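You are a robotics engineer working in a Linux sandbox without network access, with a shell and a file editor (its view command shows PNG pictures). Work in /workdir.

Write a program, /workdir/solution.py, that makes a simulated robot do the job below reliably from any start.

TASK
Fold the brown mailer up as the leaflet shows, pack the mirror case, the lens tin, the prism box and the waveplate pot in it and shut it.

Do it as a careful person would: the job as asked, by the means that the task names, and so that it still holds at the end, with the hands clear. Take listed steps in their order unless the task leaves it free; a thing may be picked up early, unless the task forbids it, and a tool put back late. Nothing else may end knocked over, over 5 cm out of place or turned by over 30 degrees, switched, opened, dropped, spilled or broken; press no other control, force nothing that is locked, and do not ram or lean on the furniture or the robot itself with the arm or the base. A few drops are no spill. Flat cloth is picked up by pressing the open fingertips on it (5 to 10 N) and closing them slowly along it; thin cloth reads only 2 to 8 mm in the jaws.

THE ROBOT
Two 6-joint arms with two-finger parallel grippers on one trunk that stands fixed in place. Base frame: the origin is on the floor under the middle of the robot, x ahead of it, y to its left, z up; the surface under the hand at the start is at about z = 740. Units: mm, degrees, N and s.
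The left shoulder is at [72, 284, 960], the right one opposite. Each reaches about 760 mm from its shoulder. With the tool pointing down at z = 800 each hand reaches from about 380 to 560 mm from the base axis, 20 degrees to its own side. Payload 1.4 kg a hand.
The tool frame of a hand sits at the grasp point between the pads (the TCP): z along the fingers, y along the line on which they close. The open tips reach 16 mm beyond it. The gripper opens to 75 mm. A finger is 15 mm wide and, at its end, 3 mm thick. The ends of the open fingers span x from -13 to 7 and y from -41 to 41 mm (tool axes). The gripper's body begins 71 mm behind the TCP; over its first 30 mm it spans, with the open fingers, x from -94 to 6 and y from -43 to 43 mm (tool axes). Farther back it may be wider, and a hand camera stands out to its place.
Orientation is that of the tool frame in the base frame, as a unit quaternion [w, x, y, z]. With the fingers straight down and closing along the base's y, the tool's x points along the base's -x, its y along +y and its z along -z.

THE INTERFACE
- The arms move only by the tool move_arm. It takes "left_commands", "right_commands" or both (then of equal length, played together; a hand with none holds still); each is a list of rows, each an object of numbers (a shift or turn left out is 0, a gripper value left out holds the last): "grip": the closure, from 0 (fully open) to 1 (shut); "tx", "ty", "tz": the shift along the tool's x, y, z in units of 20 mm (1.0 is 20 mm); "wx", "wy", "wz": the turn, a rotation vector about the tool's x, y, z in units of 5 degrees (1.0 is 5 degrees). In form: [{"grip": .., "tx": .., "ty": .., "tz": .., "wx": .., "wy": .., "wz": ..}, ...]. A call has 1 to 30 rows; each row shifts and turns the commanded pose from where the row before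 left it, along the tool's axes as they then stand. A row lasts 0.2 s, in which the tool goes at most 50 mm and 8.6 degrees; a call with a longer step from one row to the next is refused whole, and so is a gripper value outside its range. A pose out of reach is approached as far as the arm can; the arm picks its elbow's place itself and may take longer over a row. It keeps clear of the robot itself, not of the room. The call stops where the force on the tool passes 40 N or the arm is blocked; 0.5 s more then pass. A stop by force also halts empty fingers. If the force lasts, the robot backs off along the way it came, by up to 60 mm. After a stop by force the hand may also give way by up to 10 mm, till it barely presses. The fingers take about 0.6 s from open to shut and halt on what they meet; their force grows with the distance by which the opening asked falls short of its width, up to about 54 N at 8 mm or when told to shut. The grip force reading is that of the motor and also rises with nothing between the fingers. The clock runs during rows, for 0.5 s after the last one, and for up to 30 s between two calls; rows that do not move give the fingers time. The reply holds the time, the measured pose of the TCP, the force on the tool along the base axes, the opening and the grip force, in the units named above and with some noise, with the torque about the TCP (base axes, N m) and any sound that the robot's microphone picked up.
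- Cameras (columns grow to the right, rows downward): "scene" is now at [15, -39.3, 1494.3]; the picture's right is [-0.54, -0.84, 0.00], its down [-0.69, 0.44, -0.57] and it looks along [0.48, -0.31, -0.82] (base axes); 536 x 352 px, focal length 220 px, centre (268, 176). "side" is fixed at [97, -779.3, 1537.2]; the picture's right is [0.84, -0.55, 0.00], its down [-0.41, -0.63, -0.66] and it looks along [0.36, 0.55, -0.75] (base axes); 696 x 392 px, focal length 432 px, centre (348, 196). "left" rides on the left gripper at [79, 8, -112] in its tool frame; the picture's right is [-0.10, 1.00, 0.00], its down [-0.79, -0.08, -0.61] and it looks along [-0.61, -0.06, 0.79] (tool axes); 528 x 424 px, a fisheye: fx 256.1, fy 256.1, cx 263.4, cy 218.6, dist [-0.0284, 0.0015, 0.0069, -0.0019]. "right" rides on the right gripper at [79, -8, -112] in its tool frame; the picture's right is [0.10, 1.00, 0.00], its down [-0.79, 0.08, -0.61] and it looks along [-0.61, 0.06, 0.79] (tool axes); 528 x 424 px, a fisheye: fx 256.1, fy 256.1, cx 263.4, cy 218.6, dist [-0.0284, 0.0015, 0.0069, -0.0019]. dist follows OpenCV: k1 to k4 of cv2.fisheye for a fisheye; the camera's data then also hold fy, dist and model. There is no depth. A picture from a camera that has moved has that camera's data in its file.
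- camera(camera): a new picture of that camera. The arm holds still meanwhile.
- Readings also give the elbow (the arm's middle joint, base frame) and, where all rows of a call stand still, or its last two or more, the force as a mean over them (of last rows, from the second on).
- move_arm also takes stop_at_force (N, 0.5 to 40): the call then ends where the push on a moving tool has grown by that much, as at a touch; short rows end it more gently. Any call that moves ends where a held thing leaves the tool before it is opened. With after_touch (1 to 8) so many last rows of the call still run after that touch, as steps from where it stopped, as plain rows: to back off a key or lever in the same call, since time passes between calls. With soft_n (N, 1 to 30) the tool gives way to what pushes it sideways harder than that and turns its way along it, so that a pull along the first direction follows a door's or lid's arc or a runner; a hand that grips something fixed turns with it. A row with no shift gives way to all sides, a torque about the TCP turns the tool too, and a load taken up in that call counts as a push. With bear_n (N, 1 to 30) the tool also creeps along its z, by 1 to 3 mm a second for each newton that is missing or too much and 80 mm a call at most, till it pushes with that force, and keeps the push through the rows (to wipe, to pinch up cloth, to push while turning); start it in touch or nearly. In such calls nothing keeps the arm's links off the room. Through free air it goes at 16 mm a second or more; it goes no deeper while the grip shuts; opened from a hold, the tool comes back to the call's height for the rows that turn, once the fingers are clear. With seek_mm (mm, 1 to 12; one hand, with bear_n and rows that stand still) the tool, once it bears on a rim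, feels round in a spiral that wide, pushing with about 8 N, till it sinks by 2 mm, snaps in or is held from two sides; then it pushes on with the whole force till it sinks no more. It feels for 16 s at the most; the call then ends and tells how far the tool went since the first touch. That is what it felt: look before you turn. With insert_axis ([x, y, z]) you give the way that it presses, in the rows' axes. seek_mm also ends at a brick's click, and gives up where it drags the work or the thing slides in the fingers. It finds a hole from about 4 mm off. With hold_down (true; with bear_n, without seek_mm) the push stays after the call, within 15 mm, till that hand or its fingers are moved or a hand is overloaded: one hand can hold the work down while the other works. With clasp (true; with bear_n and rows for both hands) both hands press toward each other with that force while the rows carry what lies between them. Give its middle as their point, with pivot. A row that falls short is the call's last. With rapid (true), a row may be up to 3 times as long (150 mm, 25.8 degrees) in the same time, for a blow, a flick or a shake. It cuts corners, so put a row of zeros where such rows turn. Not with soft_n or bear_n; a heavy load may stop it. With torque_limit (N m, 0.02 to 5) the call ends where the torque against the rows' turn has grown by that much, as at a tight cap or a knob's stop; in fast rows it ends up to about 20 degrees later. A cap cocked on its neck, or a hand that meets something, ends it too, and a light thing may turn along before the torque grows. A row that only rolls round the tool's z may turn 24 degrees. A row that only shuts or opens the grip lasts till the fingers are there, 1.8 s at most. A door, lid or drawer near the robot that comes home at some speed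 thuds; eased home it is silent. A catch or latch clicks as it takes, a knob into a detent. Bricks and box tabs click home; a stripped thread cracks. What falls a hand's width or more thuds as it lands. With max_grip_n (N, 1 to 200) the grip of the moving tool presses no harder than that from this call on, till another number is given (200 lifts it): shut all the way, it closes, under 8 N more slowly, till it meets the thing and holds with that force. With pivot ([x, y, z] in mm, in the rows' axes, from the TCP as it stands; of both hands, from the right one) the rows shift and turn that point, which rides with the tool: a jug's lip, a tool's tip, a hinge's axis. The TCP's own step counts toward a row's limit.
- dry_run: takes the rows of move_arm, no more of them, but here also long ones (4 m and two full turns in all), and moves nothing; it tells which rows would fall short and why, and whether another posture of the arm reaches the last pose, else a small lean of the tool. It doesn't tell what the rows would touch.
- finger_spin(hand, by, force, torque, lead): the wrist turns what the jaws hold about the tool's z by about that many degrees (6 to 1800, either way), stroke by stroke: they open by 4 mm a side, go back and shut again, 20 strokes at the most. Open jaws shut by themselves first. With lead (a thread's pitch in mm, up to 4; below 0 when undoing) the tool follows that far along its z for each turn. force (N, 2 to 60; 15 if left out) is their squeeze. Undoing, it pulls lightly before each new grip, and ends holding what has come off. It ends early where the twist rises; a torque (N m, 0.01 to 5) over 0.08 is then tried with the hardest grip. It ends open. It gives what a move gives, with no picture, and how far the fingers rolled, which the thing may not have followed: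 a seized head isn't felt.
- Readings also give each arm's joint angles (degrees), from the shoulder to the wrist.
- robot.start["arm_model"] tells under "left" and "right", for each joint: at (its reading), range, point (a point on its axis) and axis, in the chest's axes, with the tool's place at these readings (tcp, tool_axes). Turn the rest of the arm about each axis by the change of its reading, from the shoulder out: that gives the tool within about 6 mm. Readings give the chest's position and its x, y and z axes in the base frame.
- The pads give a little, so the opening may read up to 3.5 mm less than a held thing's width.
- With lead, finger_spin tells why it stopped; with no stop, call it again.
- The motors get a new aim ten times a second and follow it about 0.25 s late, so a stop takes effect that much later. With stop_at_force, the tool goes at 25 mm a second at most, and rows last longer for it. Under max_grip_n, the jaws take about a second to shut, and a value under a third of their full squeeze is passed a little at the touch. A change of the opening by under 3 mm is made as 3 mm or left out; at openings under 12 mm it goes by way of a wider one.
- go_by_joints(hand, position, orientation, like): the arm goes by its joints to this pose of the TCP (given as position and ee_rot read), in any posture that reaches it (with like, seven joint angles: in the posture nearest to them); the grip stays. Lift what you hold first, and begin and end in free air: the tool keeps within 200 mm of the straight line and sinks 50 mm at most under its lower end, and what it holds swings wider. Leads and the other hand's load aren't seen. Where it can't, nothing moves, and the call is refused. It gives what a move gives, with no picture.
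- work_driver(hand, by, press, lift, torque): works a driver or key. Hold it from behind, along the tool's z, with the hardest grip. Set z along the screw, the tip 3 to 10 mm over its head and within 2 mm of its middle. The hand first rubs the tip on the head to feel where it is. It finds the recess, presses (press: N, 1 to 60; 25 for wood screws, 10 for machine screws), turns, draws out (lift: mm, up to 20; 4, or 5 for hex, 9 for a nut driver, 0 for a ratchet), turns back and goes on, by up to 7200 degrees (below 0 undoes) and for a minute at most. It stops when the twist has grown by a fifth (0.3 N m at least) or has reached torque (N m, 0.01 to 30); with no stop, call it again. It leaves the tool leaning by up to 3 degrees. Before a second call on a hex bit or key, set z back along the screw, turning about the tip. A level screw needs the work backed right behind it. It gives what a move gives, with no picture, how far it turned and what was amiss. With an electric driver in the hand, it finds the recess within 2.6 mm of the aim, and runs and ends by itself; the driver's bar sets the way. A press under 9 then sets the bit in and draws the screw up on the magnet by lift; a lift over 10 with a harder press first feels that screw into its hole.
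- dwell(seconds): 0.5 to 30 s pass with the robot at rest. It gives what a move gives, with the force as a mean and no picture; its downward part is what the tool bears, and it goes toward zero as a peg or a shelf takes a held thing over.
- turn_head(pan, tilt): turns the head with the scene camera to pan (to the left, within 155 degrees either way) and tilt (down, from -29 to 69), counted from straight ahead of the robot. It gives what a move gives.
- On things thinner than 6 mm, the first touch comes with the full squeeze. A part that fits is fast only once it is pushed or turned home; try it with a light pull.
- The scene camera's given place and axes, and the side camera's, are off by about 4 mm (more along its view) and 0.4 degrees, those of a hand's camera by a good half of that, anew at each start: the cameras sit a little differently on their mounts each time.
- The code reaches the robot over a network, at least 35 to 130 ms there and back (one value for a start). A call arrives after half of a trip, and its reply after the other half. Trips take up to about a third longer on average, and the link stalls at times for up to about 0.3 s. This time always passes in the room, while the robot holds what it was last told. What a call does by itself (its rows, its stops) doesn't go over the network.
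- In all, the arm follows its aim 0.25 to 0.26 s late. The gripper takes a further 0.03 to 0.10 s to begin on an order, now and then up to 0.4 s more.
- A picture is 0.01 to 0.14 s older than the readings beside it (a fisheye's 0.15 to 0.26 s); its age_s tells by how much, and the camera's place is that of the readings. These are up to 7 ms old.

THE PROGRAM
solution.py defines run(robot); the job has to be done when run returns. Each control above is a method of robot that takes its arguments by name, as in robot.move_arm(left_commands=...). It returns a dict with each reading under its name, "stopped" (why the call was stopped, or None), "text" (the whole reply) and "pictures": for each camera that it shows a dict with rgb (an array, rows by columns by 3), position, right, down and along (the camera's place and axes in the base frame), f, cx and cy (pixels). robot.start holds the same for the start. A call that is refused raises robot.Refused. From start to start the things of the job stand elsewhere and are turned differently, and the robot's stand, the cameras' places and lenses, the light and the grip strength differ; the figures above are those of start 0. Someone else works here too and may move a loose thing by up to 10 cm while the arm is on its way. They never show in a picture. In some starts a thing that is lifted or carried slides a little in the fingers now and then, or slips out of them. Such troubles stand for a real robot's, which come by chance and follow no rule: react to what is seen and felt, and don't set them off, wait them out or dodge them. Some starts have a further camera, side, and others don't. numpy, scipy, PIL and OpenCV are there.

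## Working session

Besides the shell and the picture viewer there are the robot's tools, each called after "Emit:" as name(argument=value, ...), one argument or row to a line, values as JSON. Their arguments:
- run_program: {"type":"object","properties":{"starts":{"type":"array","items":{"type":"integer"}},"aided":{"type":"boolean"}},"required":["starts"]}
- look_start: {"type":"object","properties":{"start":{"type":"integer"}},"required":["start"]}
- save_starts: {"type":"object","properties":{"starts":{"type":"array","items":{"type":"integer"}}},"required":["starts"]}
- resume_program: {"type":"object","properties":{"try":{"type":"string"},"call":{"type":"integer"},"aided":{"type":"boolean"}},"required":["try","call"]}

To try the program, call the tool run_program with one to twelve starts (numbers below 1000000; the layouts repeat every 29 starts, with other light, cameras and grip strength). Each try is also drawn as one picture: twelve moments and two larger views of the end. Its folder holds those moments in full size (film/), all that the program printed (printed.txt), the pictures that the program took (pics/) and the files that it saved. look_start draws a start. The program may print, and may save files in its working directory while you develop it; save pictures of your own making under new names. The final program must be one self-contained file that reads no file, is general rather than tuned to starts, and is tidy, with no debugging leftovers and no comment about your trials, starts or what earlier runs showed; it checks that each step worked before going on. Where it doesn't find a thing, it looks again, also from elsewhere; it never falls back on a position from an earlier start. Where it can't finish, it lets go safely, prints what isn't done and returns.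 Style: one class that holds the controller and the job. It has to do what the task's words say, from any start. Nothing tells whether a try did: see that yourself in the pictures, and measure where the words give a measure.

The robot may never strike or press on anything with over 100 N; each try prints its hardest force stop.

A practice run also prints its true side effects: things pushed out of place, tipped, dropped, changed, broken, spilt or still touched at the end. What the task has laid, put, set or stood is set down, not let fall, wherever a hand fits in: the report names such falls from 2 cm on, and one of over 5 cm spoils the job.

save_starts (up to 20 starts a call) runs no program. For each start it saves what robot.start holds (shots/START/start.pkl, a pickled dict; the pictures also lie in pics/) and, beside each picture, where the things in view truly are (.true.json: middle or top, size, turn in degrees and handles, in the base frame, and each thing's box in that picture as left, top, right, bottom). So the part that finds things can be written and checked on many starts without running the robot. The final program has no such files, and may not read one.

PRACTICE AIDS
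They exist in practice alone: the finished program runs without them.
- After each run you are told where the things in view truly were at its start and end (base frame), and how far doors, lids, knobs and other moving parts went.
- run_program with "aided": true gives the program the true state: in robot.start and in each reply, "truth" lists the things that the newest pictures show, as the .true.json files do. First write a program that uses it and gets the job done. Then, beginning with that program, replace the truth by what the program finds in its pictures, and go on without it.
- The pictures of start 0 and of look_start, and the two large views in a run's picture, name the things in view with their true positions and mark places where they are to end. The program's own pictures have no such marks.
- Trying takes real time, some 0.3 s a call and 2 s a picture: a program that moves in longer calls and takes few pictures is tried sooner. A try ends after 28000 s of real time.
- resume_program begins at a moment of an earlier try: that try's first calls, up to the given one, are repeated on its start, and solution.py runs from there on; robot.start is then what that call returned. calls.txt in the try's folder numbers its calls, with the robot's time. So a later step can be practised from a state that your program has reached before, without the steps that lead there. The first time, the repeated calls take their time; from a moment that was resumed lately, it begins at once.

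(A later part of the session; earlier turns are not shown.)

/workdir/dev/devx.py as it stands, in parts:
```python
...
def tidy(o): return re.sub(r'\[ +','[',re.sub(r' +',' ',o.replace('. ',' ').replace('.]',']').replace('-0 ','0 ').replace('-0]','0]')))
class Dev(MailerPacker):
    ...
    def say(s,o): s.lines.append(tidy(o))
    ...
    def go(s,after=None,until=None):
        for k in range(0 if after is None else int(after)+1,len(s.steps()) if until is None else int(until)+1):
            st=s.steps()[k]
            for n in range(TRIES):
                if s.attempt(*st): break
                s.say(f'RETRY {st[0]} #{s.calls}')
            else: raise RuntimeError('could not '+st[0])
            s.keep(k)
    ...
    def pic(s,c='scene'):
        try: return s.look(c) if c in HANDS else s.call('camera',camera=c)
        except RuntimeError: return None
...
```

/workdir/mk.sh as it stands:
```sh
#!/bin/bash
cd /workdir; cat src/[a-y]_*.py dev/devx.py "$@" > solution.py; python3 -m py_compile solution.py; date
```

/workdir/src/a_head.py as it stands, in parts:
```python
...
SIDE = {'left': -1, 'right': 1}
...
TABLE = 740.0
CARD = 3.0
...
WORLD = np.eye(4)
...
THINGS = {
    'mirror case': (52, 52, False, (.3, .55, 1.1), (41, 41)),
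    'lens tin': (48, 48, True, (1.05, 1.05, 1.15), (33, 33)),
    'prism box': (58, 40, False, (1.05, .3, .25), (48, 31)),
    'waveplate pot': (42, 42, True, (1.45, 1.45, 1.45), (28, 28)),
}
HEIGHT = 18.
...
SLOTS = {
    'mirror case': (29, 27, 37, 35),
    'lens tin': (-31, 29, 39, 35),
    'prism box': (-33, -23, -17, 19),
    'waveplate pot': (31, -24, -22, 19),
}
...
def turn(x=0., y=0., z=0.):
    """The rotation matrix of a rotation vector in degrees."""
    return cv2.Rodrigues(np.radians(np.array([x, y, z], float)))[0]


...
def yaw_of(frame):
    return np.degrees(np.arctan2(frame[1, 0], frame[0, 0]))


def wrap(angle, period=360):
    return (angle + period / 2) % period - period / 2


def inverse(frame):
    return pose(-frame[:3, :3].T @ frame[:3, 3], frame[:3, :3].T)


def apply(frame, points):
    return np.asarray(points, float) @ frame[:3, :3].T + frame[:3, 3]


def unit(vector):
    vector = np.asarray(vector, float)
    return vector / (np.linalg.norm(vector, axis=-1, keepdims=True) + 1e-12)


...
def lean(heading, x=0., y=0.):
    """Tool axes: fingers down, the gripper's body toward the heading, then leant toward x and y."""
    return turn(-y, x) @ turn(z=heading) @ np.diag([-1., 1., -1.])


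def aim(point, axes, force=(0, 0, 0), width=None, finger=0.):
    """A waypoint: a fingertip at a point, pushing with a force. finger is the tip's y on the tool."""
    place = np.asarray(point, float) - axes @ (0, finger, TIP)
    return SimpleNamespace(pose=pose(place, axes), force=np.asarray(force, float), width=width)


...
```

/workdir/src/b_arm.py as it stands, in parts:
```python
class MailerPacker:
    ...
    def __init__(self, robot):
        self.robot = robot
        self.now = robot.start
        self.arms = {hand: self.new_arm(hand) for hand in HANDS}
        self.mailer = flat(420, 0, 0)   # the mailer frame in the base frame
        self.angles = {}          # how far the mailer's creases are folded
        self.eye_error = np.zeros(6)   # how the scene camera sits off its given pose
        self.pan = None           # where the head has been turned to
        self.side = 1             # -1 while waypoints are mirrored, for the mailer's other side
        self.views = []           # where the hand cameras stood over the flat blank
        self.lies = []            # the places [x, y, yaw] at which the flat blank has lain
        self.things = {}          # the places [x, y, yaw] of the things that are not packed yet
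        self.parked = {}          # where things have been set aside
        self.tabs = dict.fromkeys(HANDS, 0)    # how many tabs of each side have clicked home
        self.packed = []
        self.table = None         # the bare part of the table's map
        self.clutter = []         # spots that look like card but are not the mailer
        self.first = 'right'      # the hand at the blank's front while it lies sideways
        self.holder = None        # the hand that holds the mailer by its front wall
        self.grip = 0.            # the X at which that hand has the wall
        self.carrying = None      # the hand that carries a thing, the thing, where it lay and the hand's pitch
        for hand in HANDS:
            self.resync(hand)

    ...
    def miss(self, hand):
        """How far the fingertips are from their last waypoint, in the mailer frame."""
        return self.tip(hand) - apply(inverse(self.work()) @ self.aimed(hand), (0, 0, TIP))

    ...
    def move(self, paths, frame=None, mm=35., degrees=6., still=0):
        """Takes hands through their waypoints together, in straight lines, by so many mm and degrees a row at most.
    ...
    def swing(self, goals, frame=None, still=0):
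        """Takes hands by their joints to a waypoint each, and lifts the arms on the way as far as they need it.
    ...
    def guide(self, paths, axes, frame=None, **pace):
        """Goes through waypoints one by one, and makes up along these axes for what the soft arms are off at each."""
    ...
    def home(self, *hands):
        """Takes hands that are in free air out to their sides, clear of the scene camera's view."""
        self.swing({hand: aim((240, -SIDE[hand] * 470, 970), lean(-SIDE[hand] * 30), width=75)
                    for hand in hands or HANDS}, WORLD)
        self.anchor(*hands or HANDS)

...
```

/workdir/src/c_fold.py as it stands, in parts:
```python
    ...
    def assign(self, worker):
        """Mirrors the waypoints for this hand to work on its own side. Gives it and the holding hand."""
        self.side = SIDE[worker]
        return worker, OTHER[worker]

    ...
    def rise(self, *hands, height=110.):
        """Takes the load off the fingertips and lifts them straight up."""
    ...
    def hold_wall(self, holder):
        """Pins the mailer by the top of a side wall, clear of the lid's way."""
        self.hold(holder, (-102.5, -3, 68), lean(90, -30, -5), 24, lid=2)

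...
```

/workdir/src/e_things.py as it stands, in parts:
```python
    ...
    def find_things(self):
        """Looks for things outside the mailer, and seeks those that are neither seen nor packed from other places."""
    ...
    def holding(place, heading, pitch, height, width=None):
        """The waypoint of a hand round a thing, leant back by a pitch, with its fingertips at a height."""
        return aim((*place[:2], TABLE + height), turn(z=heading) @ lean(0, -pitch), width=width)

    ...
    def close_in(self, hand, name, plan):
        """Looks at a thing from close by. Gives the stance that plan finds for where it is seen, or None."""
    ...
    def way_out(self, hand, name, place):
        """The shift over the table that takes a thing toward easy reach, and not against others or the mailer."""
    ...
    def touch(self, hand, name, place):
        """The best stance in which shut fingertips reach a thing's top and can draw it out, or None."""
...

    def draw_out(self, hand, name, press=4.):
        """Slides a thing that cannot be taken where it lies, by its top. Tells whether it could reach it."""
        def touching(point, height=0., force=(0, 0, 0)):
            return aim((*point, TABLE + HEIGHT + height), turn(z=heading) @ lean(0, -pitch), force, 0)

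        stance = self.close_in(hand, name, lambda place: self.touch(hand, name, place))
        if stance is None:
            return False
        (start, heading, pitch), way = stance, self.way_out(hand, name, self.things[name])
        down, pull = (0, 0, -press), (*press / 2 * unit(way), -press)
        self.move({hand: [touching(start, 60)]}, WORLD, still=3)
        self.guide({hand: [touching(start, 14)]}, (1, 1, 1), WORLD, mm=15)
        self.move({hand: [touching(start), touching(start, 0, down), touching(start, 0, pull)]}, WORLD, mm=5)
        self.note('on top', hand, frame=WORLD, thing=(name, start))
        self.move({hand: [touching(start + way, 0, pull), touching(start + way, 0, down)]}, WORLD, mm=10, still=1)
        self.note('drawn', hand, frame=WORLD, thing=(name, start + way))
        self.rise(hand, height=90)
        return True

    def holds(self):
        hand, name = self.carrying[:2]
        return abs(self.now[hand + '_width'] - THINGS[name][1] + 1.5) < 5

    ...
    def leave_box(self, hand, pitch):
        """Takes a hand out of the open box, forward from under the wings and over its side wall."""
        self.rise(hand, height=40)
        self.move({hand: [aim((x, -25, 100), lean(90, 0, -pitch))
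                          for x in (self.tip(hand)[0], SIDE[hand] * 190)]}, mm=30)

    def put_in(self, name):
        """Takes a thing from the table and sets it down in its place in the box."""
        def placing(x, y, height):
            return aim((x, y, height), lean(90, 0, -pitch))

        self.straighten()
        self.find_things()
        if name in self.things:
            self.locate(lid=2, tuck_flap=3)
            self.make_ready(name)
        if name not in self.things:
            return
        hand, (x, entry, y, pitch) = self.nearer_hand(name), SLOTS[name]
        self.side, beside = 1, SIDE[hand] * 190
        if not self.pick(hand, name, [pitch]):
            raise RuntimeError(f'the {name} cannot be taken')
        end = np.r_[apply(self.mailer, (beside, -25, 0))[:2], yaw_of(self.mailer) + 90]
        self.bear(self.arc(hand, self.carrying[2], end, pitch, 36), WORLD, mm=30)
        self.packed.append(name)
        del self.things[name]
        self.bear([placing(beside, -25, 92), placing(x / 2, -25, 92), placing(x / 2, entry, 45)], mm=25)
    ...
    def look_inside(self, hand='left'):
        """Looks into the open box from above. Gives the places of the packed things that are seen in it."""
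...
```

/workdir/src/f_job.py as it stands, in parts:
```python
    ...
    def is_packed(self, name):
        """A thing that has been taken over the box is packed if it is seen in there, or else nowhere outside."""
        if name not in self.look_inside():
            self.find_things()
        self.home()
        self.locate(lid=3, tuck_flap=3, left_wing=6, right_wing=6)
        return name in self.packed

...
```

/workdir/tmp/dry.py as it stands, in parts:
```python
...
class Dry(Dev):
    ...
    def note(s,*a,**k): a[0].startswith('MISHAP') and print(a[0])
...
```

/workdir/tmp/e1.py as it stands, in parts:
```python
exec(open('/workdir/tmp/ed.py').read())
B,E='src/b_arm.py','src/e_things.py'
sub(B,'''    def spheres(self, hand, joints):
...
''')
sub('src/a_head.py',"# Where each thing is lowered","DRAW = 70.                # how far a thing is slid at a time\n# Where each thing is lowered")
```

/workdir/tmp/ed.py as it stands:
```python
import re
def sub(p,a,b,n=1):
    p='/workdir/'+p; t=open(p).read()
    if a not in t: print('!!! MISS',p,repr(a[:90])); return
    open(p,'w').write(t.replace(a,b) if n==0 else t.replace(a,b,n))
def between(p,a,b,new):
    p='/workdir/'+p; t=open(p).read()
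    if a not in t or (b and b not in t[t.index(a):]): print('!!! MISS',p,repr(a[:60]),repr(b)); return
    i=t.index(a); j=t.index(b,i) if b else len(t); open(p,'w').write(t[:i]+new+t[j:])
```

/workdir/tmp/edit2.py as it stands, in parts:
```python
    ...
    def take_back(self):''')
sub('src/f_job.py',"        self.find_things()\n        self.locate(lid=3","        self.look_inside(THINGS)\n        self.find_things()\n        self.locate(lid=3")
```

```bash
cd /workdir && cat > tmp/e2.py <<'EOF'
exec(open('/workdir/tmp/ed.py').read())
B,E='src/b_arm.py','src/e_things.py'
between(E,'    def draw_out(self','    def holds(self','''    def draw(self, hand, track, axes, frame=None, press=4.):
        """Presses shut fingertips on a thing's top and slides it along a track. axes gives the tool's at a point."""
        def touching(point, force=(0, 0, 0), height=0.):
            return aim(point + (0, 0, height), axes(*point[:2]), force, 0)

        down = np.array([0, 0, -press])
        self.guide({hand: [touching(track[0], height=14)]}, (1, 1, 1), frame, mm=15)
        self.move({hand: [touching(track[0]), touching(track[0], down)]}, frame, mm=5)
        self.note('on top', hand, frame=frame)
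        if self.miss(hand)[2] < -6:
            raise RuntimeError('the fingertips have missed the top of the thing')
        path = [touching(point, down + press / 2 * unit(b - a)) for a, b in zip(track, track[1:]) for point in (a, b)]
        self.move({hand: path + [touching(track[-1], down)]}, frame, mm=10, still=1)
        self.note('drawn', hand, frame=frame)

    def draw_out(self, hand, name):
        """Slides a thing that cannot be taken where it lies. Tells whether it could reach it."""
        stance = self.close_in(hand, name, lambda place: self.touch(hand, name, place))
        if stance is None:
            return False
        (start, heading, pitch), way = stance, self.way_out(hand, name, self.things[name])
        self.move({hand: [self.holding(*stance, 75, 0)]}, WORLD, still=3)
        self.draw(hand, np.c_[[start, start + way], [TABLE + HEIGHT] * 2],
                  lambda *_: turn(z=heading) @ lean(0, -pitch), WORLD)
        self.rise(hand, height=90)
        return True

''')
sub(E,'''    def put_in(self, name):
''','''    def tidy(self, name):
        """Slides a thing that has slipped out of the fingers into the box on to its own place there."""
        def axes(x, y):
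            return lean(90, -x / 5, -np.interp(y, (-17, 27), (19, 35)))

        self.tidied.append(name)
        place, (x, entry, y, pitch) = self.look_inside().get(name), SLOTS[name]
        self.home()
        if place is None:
            return
        start = apply(inverse(self.mailer), (*place[:2], TABLE + CARD + HEIGHT))
        self.note(f'tidy {name} from {start}')
        if np.hypot(*start[:2] - (x, y)) > 12:
            hand, holder = self.assign('right' if start[0] > 0 else 'left')
            self.hold_wall(holder)
            self.side, lead = 1, np.clip(start, (-67, -35, 0), (67, 35, 99)) - start
            track = np.array([start, (x, min(start[1], entry), start[2]), (x, y, start[2])]) + lead
            self.swing({hand: aim((SIDE[hand] * 190, -25, 100), axes(0, -25), width=0)})
            self.move({hand: [aim((track[0, 0], -25, 100), axes(track[0, 0], -25)),
                              aim((*track[0, :2], 50), axes(*track[0, :2]))]}, mm=20)
            self.draw(hand, track, axes)
            self.leave_box(hand, pitch)
            self.rise(holder, height=140)
            self.note('tidied', thing=(name, apply(self.mailer, (x, y, 0))))

    def put_in(self, name):
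''')
sub(E,'''        if name not in self.things:
            return
        hand, (x''','''        elif name in self.packed and name not in self.tidied:
            self.tidy(name)
        if name not in self.things:
            return
        hand, (x''')
sub('src/a_head.py','xxxx','',1) if 0 else None
sub(B,'''        self.packed = []
''','''        self.packed = []
        self.tidied = []          # things that have been looked after since they slipped into the box
''')
EOF
python3 tmp/e2.py; cat > dev/slip.py <<'EOF'
import random
class Slip(Dev):
    plan=None
    def bear(s,path,frame=None,**pace):
        hand,name=s.carrying[:2]
        if frame is None and len(path)==3 and s.plan.get(name):
            X=s.plan.pop(name); pitch=s.carrying[3]
            P=lambda x,w=None: aim((SIDE[hand]*x,-25,92),lean(90,0,-pitch),width=w)
            s.move({hand:[P(190),P(X+12)]},mm=25); s.move({hand:[P(X,THINGS[name][1]+8)]},still=2); s.move({hand:[P(X,0)]},still=3)
            s.pic('scene'); t=s.T[name]
            s.say(f'SLIP {name} {hand} at {X} -> {apply(inverse(s.mailer),t["centre"])} yaw {wrap(t["yaw"]-yaw_of(s.mailer)):.0f} tilt {t["tilt"]} #{s.calls}')
            raise RuntimeError('INJECTED slip')
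        return super().bear(path,frame,**pace)
def start(robot,state=None,plan=None):
    global D
    D=s=Slip(robot,state); s.tidied=getattr(s,'tidied',[])
    rng=random.Random(int(s.arms['left'].errors[0]*1e6) if state else int(robot.start['pictures']['scene']['rgb'].sum()))
    s.plan=plan or {n:rng.choice((20,45,70,85,100,115,130,145,165)) for n in THINGS}
    return s
def job(robot):
    start(robot).go()
EOF
./mk.sh dev/slip.py; grep -n "== state 15" runs/086*/notes.txt
```

```text
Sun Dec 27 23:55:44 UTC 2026
runs/086_start217/notes.txt:143:== state 15 fold the tuck flap call 457
runs/086_start218/notes.txt:143:== state 15 fold the tuck flap call 461
runs/086_start219/notes.txt:160:== state 15 fold the tuck flap call 514
runs/086_start220/notes.txt:147:== state 15 fold the tuck flap call 470
runs/086_start221/notes.txt:139:== state 15 fold the tuck flap call 427
runs/086_start222/notes.txt:145:== state 15 fold the tuck flap call 451
runs/086_start223/notes.txt:122:== state 15 fold the tuck flap call 385
```

```bash
cd /workdir && cat > dev/res.py <<'EOF'
def job(robot): start(robot,'runs/086_start221/15',{'mirror case':45,'lens tin':70,'prism box':130,'waveplate pot':105}).go('15')
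EOF
./mk.sh dev/slip.py dev/res.py
```

```text
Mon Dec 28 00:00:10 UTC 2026
```

Emit:
resume_program(
  try="086_start221",
  call=427,
  aided=true,
)

```text
start 221: the program ran to its end; ended at 1417 s after 322 calls; force stops 1, the hardest at 40 N; side effects: wj packed lens was dropped, not set down; lens tin was let fall 6 cm into its place; picture: runs/092_start221/film.png
truly, at the start (base frame, mm): brown mailer middle [404.0, -1.0, 741.0], turned -136.0 degrees; mirror case middle [502.0, 282.0, 749.0], turned -100.0 degrees; brown mailer inside top [407.0, -4.0, 743.0], turned -136.0 degrees; lens tin middle [655.0, 394.0, 749.0], turned 68.0 degrees; prism box middle [348.0, -338.0, 749.0], turned -42.0 degrees; waveplate pot middle [549.0, -366.0, 749.0], turned 75.0 degrees; brown mailer right wall top middle [279.0, -123.0, 741.0], turned to 0.0 degrees (shut 90.0, open 0.0); brown mailer right inner wall middle [254.0, -147.0, 741.0], turned to 0.0 degrees (shut 90.0, open 0.0); brown mailer right outer wall middle [304.0, -99.0, 741.0], turned to 0.0 degrees (shut 90.0, open 0.0); brown mailer right back ear middle [375.0, -165.0, 741.0], turned to 0.0 degrees (shut 90.0, open 0.0); brown mailer right front ear middle [240.0, -26.0, 741.0], turned to -0.0 degrees (shut 90.0, open 0.0); brown mailer right lid wing middle [454.0, -226.0, 741.0], turned to 0.0 degrees (shut 90.0, open 0.0); brown mailer back wall middle [472.0, -72.0, 741.0], turned to -0.0 degrees (shut 90.0, open 0.0); brown mailer front wall middle [336.0, 69.0, 741.0], turned to 0.0 degrees (shut 90.0, open 0.0); brown mailer lid middle [540.0, -141.0, 741.0], turned to 0.0 degrees (shut 90.0, open 0.0); brown mailer tuck flap middle [604.0, -207.0, 741.0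], turned to -0.0 degrees (shut 90.0, open 0.0)
truly, at the end (base frame, mm): brown mailer middle [381.0, -5.0, 741.0], turned -90.0 degrees; mirror case middle [420.0, -34.0, 752.0], turned -90.0 degrees; brown mailer inside top [385.0, -5.0, 743.0], turned -90.0 degrees; lens tin middle [352.0, 73.0, 767.0], turned -4.0 degrees; prism box middle [363.0, 31.0, 752.0], turned 0.0 degrees; waveplate pot middle [364.0, -34.0, 752.0], turned 77.0 degrees; brown mailer right wall top middle [382.0, -110.0, 804.0], turned to 93.9 degrees (shut 90.0, open 0.0); brown mailer right front ear middle [345.0, -110.0, 772.0], turned to 89.6 degrees (shut 90.0, open 0.0); brown mailer left wall top middle [381.0, 100.0, 804.0], turned to 94.2 degrees (shut 90.0, open 0.0); brown mailer left front ear middle [344.0, 100.0, 772.0], turned to 89.6 degrees (shut 90.0, open 0.0); brown mailer right outer wall middle [382.0, -113.0, 773.0], turned to 89.6 degrees (shut 90.0, open 0.0); brown mailer left outer wall middle [381.0, 104.0, 773.0], turned to 89.6 degrees (shut 90.0, open 0.0); brown mailer right inner wall middle [382.0, -106.0, 773.0], turned to 85.5 degrees (shut 90.0, open 0.0); brown mailer right lid wing middle [381.0, -100.0, 779.0], turned to 94.8 degrees (shut 90.0, open 0.0)
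truly, parts that move: brown mailer right wall top turns from 90 (shut) to 0 (open) degrees: 0 at the start, -1.6 to 98.2 on the way, 93.9 at the end; brown mailer right inner wall turns from 90 (shut) to 0 (open) degrees: 0 at the start, -1.6 to 110 on the way, 85.5 at the end; brown mailer right outer wall turns from 90 (shut) to 0 (open) degrees: 0 at the start, 0 to 90 on the way, 89.6 at the end; brown mailer right back ear turns from 90 (shut) to 0 (open) degrees: 0 at the start, -26 to 146.1 on the way, 89.6 at the end; brown mailer right front ear turns from 90 (shut) to 0 (open) degrees: -0 at the start, -24.2 to 150.4 on the way, 89.6 at the end; brown mailer right lid wing turns from 90 (shut) to 0 (open) degrees: 0 at the start, 0 to 172 on the way, 94.8 at the end; brown mailer back wall turns from 90 (shut) to 0 (open) degrees: -0 at the start, -0 to 146.9 on the way, 91.2 at the end; brown mailer front wall turns from 90 (shut) to 0 (open) degrees: 0 at the start, 0 to 145.1 on the way, 89.2 at the end
Trying to pack the mirror case: INJECTED slip
Trying to pack the lens tin: INJECTED slip
Trying to pack the prism box: INJECTED slip
Trying to pack the waveplate pot: INJECTED slip
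DONE 749
```

```bash
cd /workdir; cut -c1-190 runs/092_start221/notes.txt | grep -v "  fit\| fit " | head -90
```

```text
things {'wave': 0.78, 'mirr': 0.77, 'pris': 0.77, 'lens': 0.59} #431 d=-0,-0,1
see mirror case 0.78 [-0.4 -0.5 -0.6] #434 d=-0,-0,1 true-est [0.1 0.9] z749 yaw -92 tilt 0
guide [2 0 0] #436 d=-0,-0,1 | l [-278 144 29] e[0 -3 1] F[-1 0 0] w74.9
down #437 d=-0,-0,1 | l [525 283 748] e[-2 0 0] F[-1 0 0] w74.9
SLIP mirror case left at 45 -> [-55.8 -20.4 12 ] yaw 0 tilt 0 #444
MISHAP pack the mirror case: INJECTED slip #444 d=-0,-0,1
inside mirror case 0.68 #462 d=-0,-0,1 true-est [-1.4 2.8] z752 yaw -90 tilt 0
RETRY pack the mirror case #466
things {'pris': 0.78, 'wave': 0.77, 'lens': 0.59, 'mirr': 0.35} #470 d=-0,-0,0
inside mirror case 0.68 #474 d=-0,-0,0 true-est [-0.8 3 ] z752 yaw -90 tilt 0
tidy mirror case from [-53.5 -21.1 21 ] #477 d=-0,-0,0
guide [0 0 1] #484 d=5,-1,0 | l [-54 -21 34] e[0 0 -1] F[-1 -1 1] w0.0
on top #485 d=5,-1,0 | l [-54 -21 23] e[0 0 2] F[0 -1 6] w0.0
drawn #486 d=5,-1,0 BW=89 | l [33 39 26] e[4 2 5] F[0 -2 8] w0.0
tidied #489 d=8,-3,-1 true-est [-1.7 -8.1] z752 yaw -91 tilt 0
inside mirror case 0.81 #493 d=8,-3,-1 true-est [-0.4 2.2] z752 yaw -91 tilt 0
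== state 16 pack the mirror case call 497
things {'pris': 0.77, 'wave': 0.77, 'lens': 0.58, 'mirr': 0.49} #501 d=0,-1,-0
see lens tin 0.61 [3.5 -0.2 1.4] #504 d=0,-0,0 true-est [-4 0.3] z749 yaw 68 tilt 0
guide [-1 2 -3] #507 d=0,-0,0 | l [-396 280 28] e[2 1 3] F[-1 2 0] w71.8
down #508 d=0,-0,0 | l [658 393 752] e[0 -2 4] F[0 -1 2] w71.8
SLIP lens tin left at 70 -> [-76.3 -28.5 27 ] yaw 92 tilt 90 #515
MISHAP pack the lens tin: INJECTED slip #515 d=0,-0,-0
inside mirror case 0.81 #533 d=0,-0,0 true-est [0.5 2.1] z752 yaw -91 tilt 0
inside lens tin 0.34 #533 d=0,-0,0 true-est [-14.1 2.5] z767 yaw 2 tilt 90
things {'wave': 0.77, 'pris': 0.76, 'mirr': 0.49, 'lens': 0.37} #537 d=0,-0,-0
RETRY pack the lens tin #541
things {'pris': 0.77, 'wave': 0.77, 'mirr': 0.49, 'lens': 0.38} #545 d=0,-0,-0
inside mirror case 0.81 #549 d=0,-0,0 true-est [0.5 1.8] z752 yaw -91 tilt 0
inside lens tin 0.35 #549 d=0,-0,0 true-est [-14.1 2.4] z767 yaw 2 tilt 90
inside mirror case 0.82 #556 d=0,-0,0 true-est [0 2.4] z752 yaw -91 tilt 0
inside lens tin 0.35 #556 d=0,-0,0 true-est [-13.2 2.7] z767 yaw 2 tilt 90
things {'wave': 0.78, 'pris': 0.77, 'mirr': 0.48, 'lens': 0.37} #560 d=0,-0,-0
== state 17 pack the lens tin call 564
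things {'wave': 0.77, 'pris': 0.77, 'mirr': 0.49, 'lens': 0.38} #568 d=0,-1,-0
see prism box 0.76 [0 2.6 0.8] #571 d=0,-0,0 true-est [0 -1.6] z749 yaw -18 tilt 0
guide [0 0 0] #573 d=0,-0,0 | r [421 51 28] e[1 0 0] F[0 1 1] w63.8
down #574 d=0,-0,0 | r [433 -426 748] e[1 -1 0] F[0 0 1] w63.8
SLIP prism box right at 130 -> [143.8 -26.6 9 ] yaw 90 tilt 0 #581
MISHAP pack the prism box: INJECTED slip #581 d=0,-0,-0
inside mirror case 0.81 #599 d=0,-0,0 true-est [0.2 2 ] z752 yaw -91 tilt 0
inside lens tin 0.36 #599 d=0,-0,0 true-est [-14.3 2.4] z767 yaw 2 tilt 90
inside prism box 0.46 #599 d=0,-0,0 true-est [15.9 -72.5] z749 yaw 0 tilt 0
RETRY pack the prism box #603
things {'wave': 0.77, 'pris': 0.75, 'mirr': 0.48, 'lens': 0.37} #607 d=-0,-0,-0
see prism box 0.60 [-0.8 0.8 3.1] #610 d=0,-0,0 true-est [0.6 -0.5] z749 yaw 0 tilt 0
guide [0 -1 1] #612 d=0,-0,0 | r [141 -29 31] e[-1 0 -1] F[0 0 0] w0.0
on top #613 d=0,-0,0 | r [353 -145 761] e[1 1 3] F[-1 -1 8] w0.0
drawn #614 d=0,-0,0 | r [358 -216 761] e[6 1 3] F[1 0 4] w0.0
things {'pris': 0.82, 'wave': 0.78, 'lens': 0.38, 'mirr': 0.33} #619 d=0,-0,-0
see prism box 0.75 [-1.3 0.8 1.4] #621 d=0,-0,0 true-est [1.4 0 ] z749 yaw -1 tilt 0
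guide [1 -1 0] #623 d=0,-0,0 | r [211 -26 27] e[-1 -2 -1] F[1 0 1] w63.8
down #624 d=0,-0,0 | r [357 -216 746] e[0 1 -2] F[2 1 0] w63.8
guide [0 0 0] #629 d=0,-0,0 | r [-33 -24 37] e[0 -1 -1] F[2 -1 0] w39.1
placed #631 d=0,-0,0 | r [-34 -17 11] e[-1 0 2] F[-1 0 0] w39.1
packed #635 d=0,-0,0 true-est [-1.1 3 ] z752 yaw 0 tilt 0
inside mirror case 0.83 #639 d=0,-0,0 true-est [-0.2 2.7] z752 yaw -91 tilt 0
inside lens tin 0.35 #639 d=0,-0,0 true-est [-10.1 44.5] z767 yaw -4 tilt 90
inside prism box 0.70 #639 d=0,-0,0 true-est [-0.7 2.8] z752 yaw 0 tilt 0
== state 18 pack the prism box call 643
things {'wave': 0.77, 'mirr': 0.49, 'pris': 0.47, 'lens': 0.38} #647 d=0,-0,-0
see waveplate pot 0.79 [0.7 2 5.9] #650 d=0,-0,0 true-est [0.2 -1.3] z749 yaw 68 tilt 0
guide [-2 -2 -1] #652 d=0,-0,0 | r [398 147 29] e[-2 2 1] F[0 0 1] w66.1
down #653 d=0,-0,0 | r [528 -402 749] e[1 2 1] F[0 0 0] w66.1
SLIP waveplate pot right at 105 -> [274.7 -26.5 9 ] yaw 170 tilt 0 #660
MISHAP pack the waveplate pot: INJECTED slip #660 d=0,-0,-0
inside mirror case 0.82 #678 d=0,-0,0 true-est [0 2.3] z752 yaw -91 tilt 0
inside lens tin 0.35 #678 d=0,-0,0 true-est [-10.4 44.1] z767 yaw -4 tilt 90
inside prism box 0.68 #678 d=0,-0,0 true-est [-0.6 2.3] z752 yaw 0 tilt 0
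inside waveplate pot 0.32 #678 d=0,-0,0 true-est [-8.6 -351.5] z749 yaw 80 tilt 0
things {'wave': 0.84, 'mirr': 0.48, 'pris': 0.45, 'lens': 0.35} #682 d=0,-0,-0
RETRY pack the waveplate pot #686
things {'wave': 0.84, 'mirr': 0.48, 'pris': 0.43, 'lens': 0.35} #690 d=0,-0,-0
see waveplate pot 0.83 [-2.8 1.3 1 ] #693 d=0,-0,0 true-est [3.1 -1.3] z749 yaw 80 tilt 0
guide [3 -2 2] #696 d=0,-0,0 | r [273 -31 28] e[-2 -3 -2] F[0 1 0] w66.1
down #697 d=0,-0,0 | r [348 -277 748] e[-2 0 0] F[0 0 0] w66.1
guide [-1 2 0] #702 d=0,-0,0 | r [32 -27 36] e[1 -3 -2] F[0 2 0] w40.3
placed #704 d=0,-0,0 | r [31 -21 10] e[0 1 1] F[0 0 2] w40.3
packed #708 d=0,-0,0 true-est [4.5 1.9] z752 yaw 77 tilt 0
inside mirror case 0.77 #712 d=0,-0,0 true-est [0.9 2.3] z752 yaw -91 tilt 0
inside lens tin 0.40 #712 d=0,-0,0 true-est [-11.4 109.8] z767 yaw -4 tilt 90
inside prism box 0.68 #712 d=0,-0,0 true-est [-0.3 2.5] z752 yaw 0 tilt 0
inside waveplate pot 0.60 #712 d=0,-0,0 true-est [1 2] z752 yaw 77 tilt 0
== state 19 pack the waveplate pot call 716
guide [0 2 2] #723 d=0,-0,0 LID=-5 | l [-5 39 179] e[1 -3 -3] F[-1 3 0] w74.9
guide [0 2 3] #724 d=0,-0,0 LID=18 | l [-5 -6 178] e[1 -1 -3] F[-1 2 0] w74.9
guide [0 -5 3] #726 d=0,-0,0 LID=44 | l [-6 -47 154] e[1 6 -4] F[-2 4 1] w74.9
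guide [0 2 0] #728 d=0,-0,0 LID=45 | l [-4 -43 156] e[2 -3 1] F[2 -1 1] w51.7
guide [0 2 3] #729 d=0,-0,0 LID=47 TK=76 | l [-3 -37 135] e[3 -3 -4] F[-1 1 2] w51.7
guide [0 4 3] #730 d=0,-0,0 TK=94 | l [-2 -30 125] e[4 -4 -3] F[-1 -1 3] w51.7
```

```bash
cd /workdir && cut -c1-220 runs/092_start221/notes.txt | grep -v "  fit\| fit " | tail -n +91; grep -n -i "stop\|force" runs/092_start221/calls.txt | head; grep -n ">>" runs/086_start221/notes.txt | cut -c1-200
```

```text
guide [0 6 5] #731 d=0,-0,0 LID=54 TK=109 | l [-2 -24 110] e[5 -7 -6] F[1 -5 4] w52.1
guide [0 7 7] #732 d=0,-0,0 LID=63 TK=112 | l [-2 -29 94] e[4 -8 -8] F[-1 -2 2] w52.1
guide [0 6 9] #733 d=0,-0,0 LID=72 | l [-2 -32 79] e[5 -5 -10] F[-1 -3 2] w52.1
hooking #734 d=0,-0,0 LID=71 TK=102 | l [-5 -37 86] e[1 3 2] F[2 -1 4] w54.7
hooking #735 d=0,-0,0 LID=73 | l [-5 -43 88] e[2 8 3] F[1 -1 4] w74.9
hooking #736 d=0,-0,0 LID=86 TK=93 | l [-4 -46 74] e[2 7 -3] F[0 0 2] w74.9
pressed #741 d=0,-0,0 BW=91 LID=91 TK=89 | l [7 -52 64] e[7 -2 -4] F[1 1 9] w0.0
== state 20 shut the lid call 749
101: >> 328 stopped in row 3 (left hand): the held thing left the tool; the commanded pose is now the measured one
103: >> 332 heard: click, click
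105: >> 337 stopped in row 2 (left hand): the force on the tool passed its limit at 40 N (the readings are from after the stop); the commanded pose is now the measured one
118: >> 362 heard: click, click
```

```bash
cd /workdir && sed -n 96,112p runs/086_start221/notes.txt | cut -c1-230; grep -n "def roll_side" -A52 src/c_fold.py
```

```text
nudge #319 d=0,0,0 tilt 1 LW=4 | l [128 70 110] e[0 0 -2] F[0 3 -1] w0.0
 fit 0.93 w555/596 BW~88(88) #322 d=1,-0,0 BW=88 LW=2
== state 10 square the back wall call 322
T #326 d=1,-0,0 LBE=89 LO=85 LT=93 LI=11 | l [102 -3 53] e[0 -2 -3] F[0 0 2] w55.9
I #327 d=1,-0,0 LFE=90 LO=89 LT=98 LI=49 | l [90 0 18] e[-3 3 5] F[2 -1 2] w40.7
 >> 328 stopped in row 3 (left hand): the held thing left the tool; the commanded pose is now the measured one
pinch 24.0 #331 d=1,1,0 LT=76 LI=104 | l [105 1 19] e[0 4 2] F[-1 1 0] w8.7
 >> 332 heard: click, click
MISHAP roll the left side in: INJECTED roll_side:1034 act:1953 #332 d=1,1,0 LT=80 LI=100
 >> 337 stopped in row 2 (left hand): the force on the tool passed its limit at 40 N (the readings are from after the stop); the commanded pose is now the measured one
 fit 0.93 w764/2541/4861 LID~0(-0) #344 d=-0,1,0 LT=82 LI=98 RO=38
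RETRY roll the left side in #344
 fit 0.92 w786/2536/4870 LID~0(-0) #345 d=0,1,-0
== state 11 roll the left side in call 345
 fit 0.93 LID~0(-0) #346 d=0,1,-0
pinch #349 d=0,-1,0 | l [-63 -66 37] e[5 1 2] F[1 0 2] w2.3
 fit 0.93 #351 d=-1,0,-0
266:    def roll_side(self, worker):
267-        """Stands an outer wall up, rolls the inner wall over the ears and pulls its tabs into their slots."""
268-        def topping(angle, behind, width, push):
269-            point, normal, _ = swept((108.2, -3, 64.5), (1, 0, 0), angle, 33, behind)
270-            return self.rolling(point, 20, -20, width, push * normal)
271-
272-        def standing(angle, radius, x, y, width, push):
273-            point, normal, _ = swept((108.2, -3, 1.5), (1, 0, 0), angle, radius, 4)
274-            return aim(point, lean(90, x, y), push * normal, width, -width / 2)
275-
276-        def lowering(angle, slant, radius, push, margin):
277-            point, normal, _ = swept((101.4, -3, 64.5), (1, 0, 0), angle, radius, 1.5)
278-            width = (110 + margin - point[0]) / polar(slant)[0]
279-            return self.rolling(point, slant, -20, width, (0, 0, push * normal[2]))
280-
281-        def squeezing(height, pull=0., width=None, x=104.8):
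282-            return aim((x, -3, height), lean(90, 0, -20), (0, 0, -pull), width)
283-
284-        if self.tabs[worker] > 1:
285-            return
286-        self.take_hold(worker)
287-        if self.angles.get(f'{worker} wall top', 0) > 25:
288-            # A side that has sprung out again stays curled: one finger stands it up while the other passes over it.
289-            self.swing({worker: standing(25, 140, 55, -8, 75, 0)})
290-            self.move({worker: [standing(18, 100, 55, -8, 75, 0)]})
291-            self.move({worker: [standing(angle, 52, *row) for angle, *row in (
292-                (35, 55, -10, 70, 0), (60, 52, -14, 60, 1.5), (89, 45, -18, 50, 3), (89, 33, -20, 46, 3),
293-                (89, 22, -20, 46, 2.5))]}, mm=6, degrees=4, still=1)
294-        else:
295-            self.swing({worker: self.rolling((275, -15, 80), 48, -8)})
296-            self.move({worker: [self.outer_wall(15, 150, 48, -8, 0), self.outer_wall(24, 115, 46, -10, 0)]})
297-            self.move({worker: [self.outer_wall(*row) for row in (
298-                (55, 108, 38, -12, .8), (72, 102, 30, -15, 1.4), (89, 96, 20, -20, 1.8))]}, mm=12)
299-            self.move({worker: [topping(*row) for row in (
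300-                (100, 4, 0, 3.5), (120, 4, 30, 4), (145, 3.5, 56, 4), (165, 3, 56, 4), (182, 2, 56, 4))]},
301-                mm=6, still=1)
302-        self.note('T', worker)
303-        self.move({worker: [lowering(*row) for row in (
304-            (200, 17, 35, 4, 5), (220, 10, 42, 3, 4), (235, 5, 52, 2, 4), (242, 0, 59, 1, 4))]}, mm=5, still=1)
305-        self.note('I', worker)
306-        if np.linalg.norm(self.miss(worker)) > 28:
307-            raise RuntimeError('the inner wall does not go down into the box')
308-        self.move({worker: [squeezing(14, 0, 24, 98)]}, still=2)
309-        # The squeeze is mild, as the fingers have to slide down the outer wall while they take the inner one along.
310-        width = 7.5
311-        for _ in range(10):
312-            self.move({worker: [squeezing(17, 0, width)]}, still=6)
313-            squeeze = self.now[worker + '_finger_force']
314-            self.note(f'pinch {squeeze}', worker)
315-            self.move({worker: [squeezing(*row) for row in ((14, 5), (12, 9), (10, 13), (8, 18))]}, mm=1, still=2)
316-            self.note('drag', worker)
317-            self.move({worker: [squeezing(13), squeezing(13, 0, 22)]}, still=3)
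318-            if self.tabs[worker] > 1:
```

```bash
cd /workdir && cat > tmp/e3.py <<'EOF'
exec(open('/workdir/tmp/ed.py').read())
sub('src/f_job.py','''        if name not in self.look_inside():
            self.find_things()
''','''        if name not in self.look_inside():
            self.find_things()
            if name in self.packed:
                print(f'The {name} is not to be made out in the box, but it is nowhere outside.')
''')
EOF
python3 tmp/e3.py; ./mk.sh dev/slip.py
```

```text
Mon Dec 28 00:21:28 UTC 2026
```

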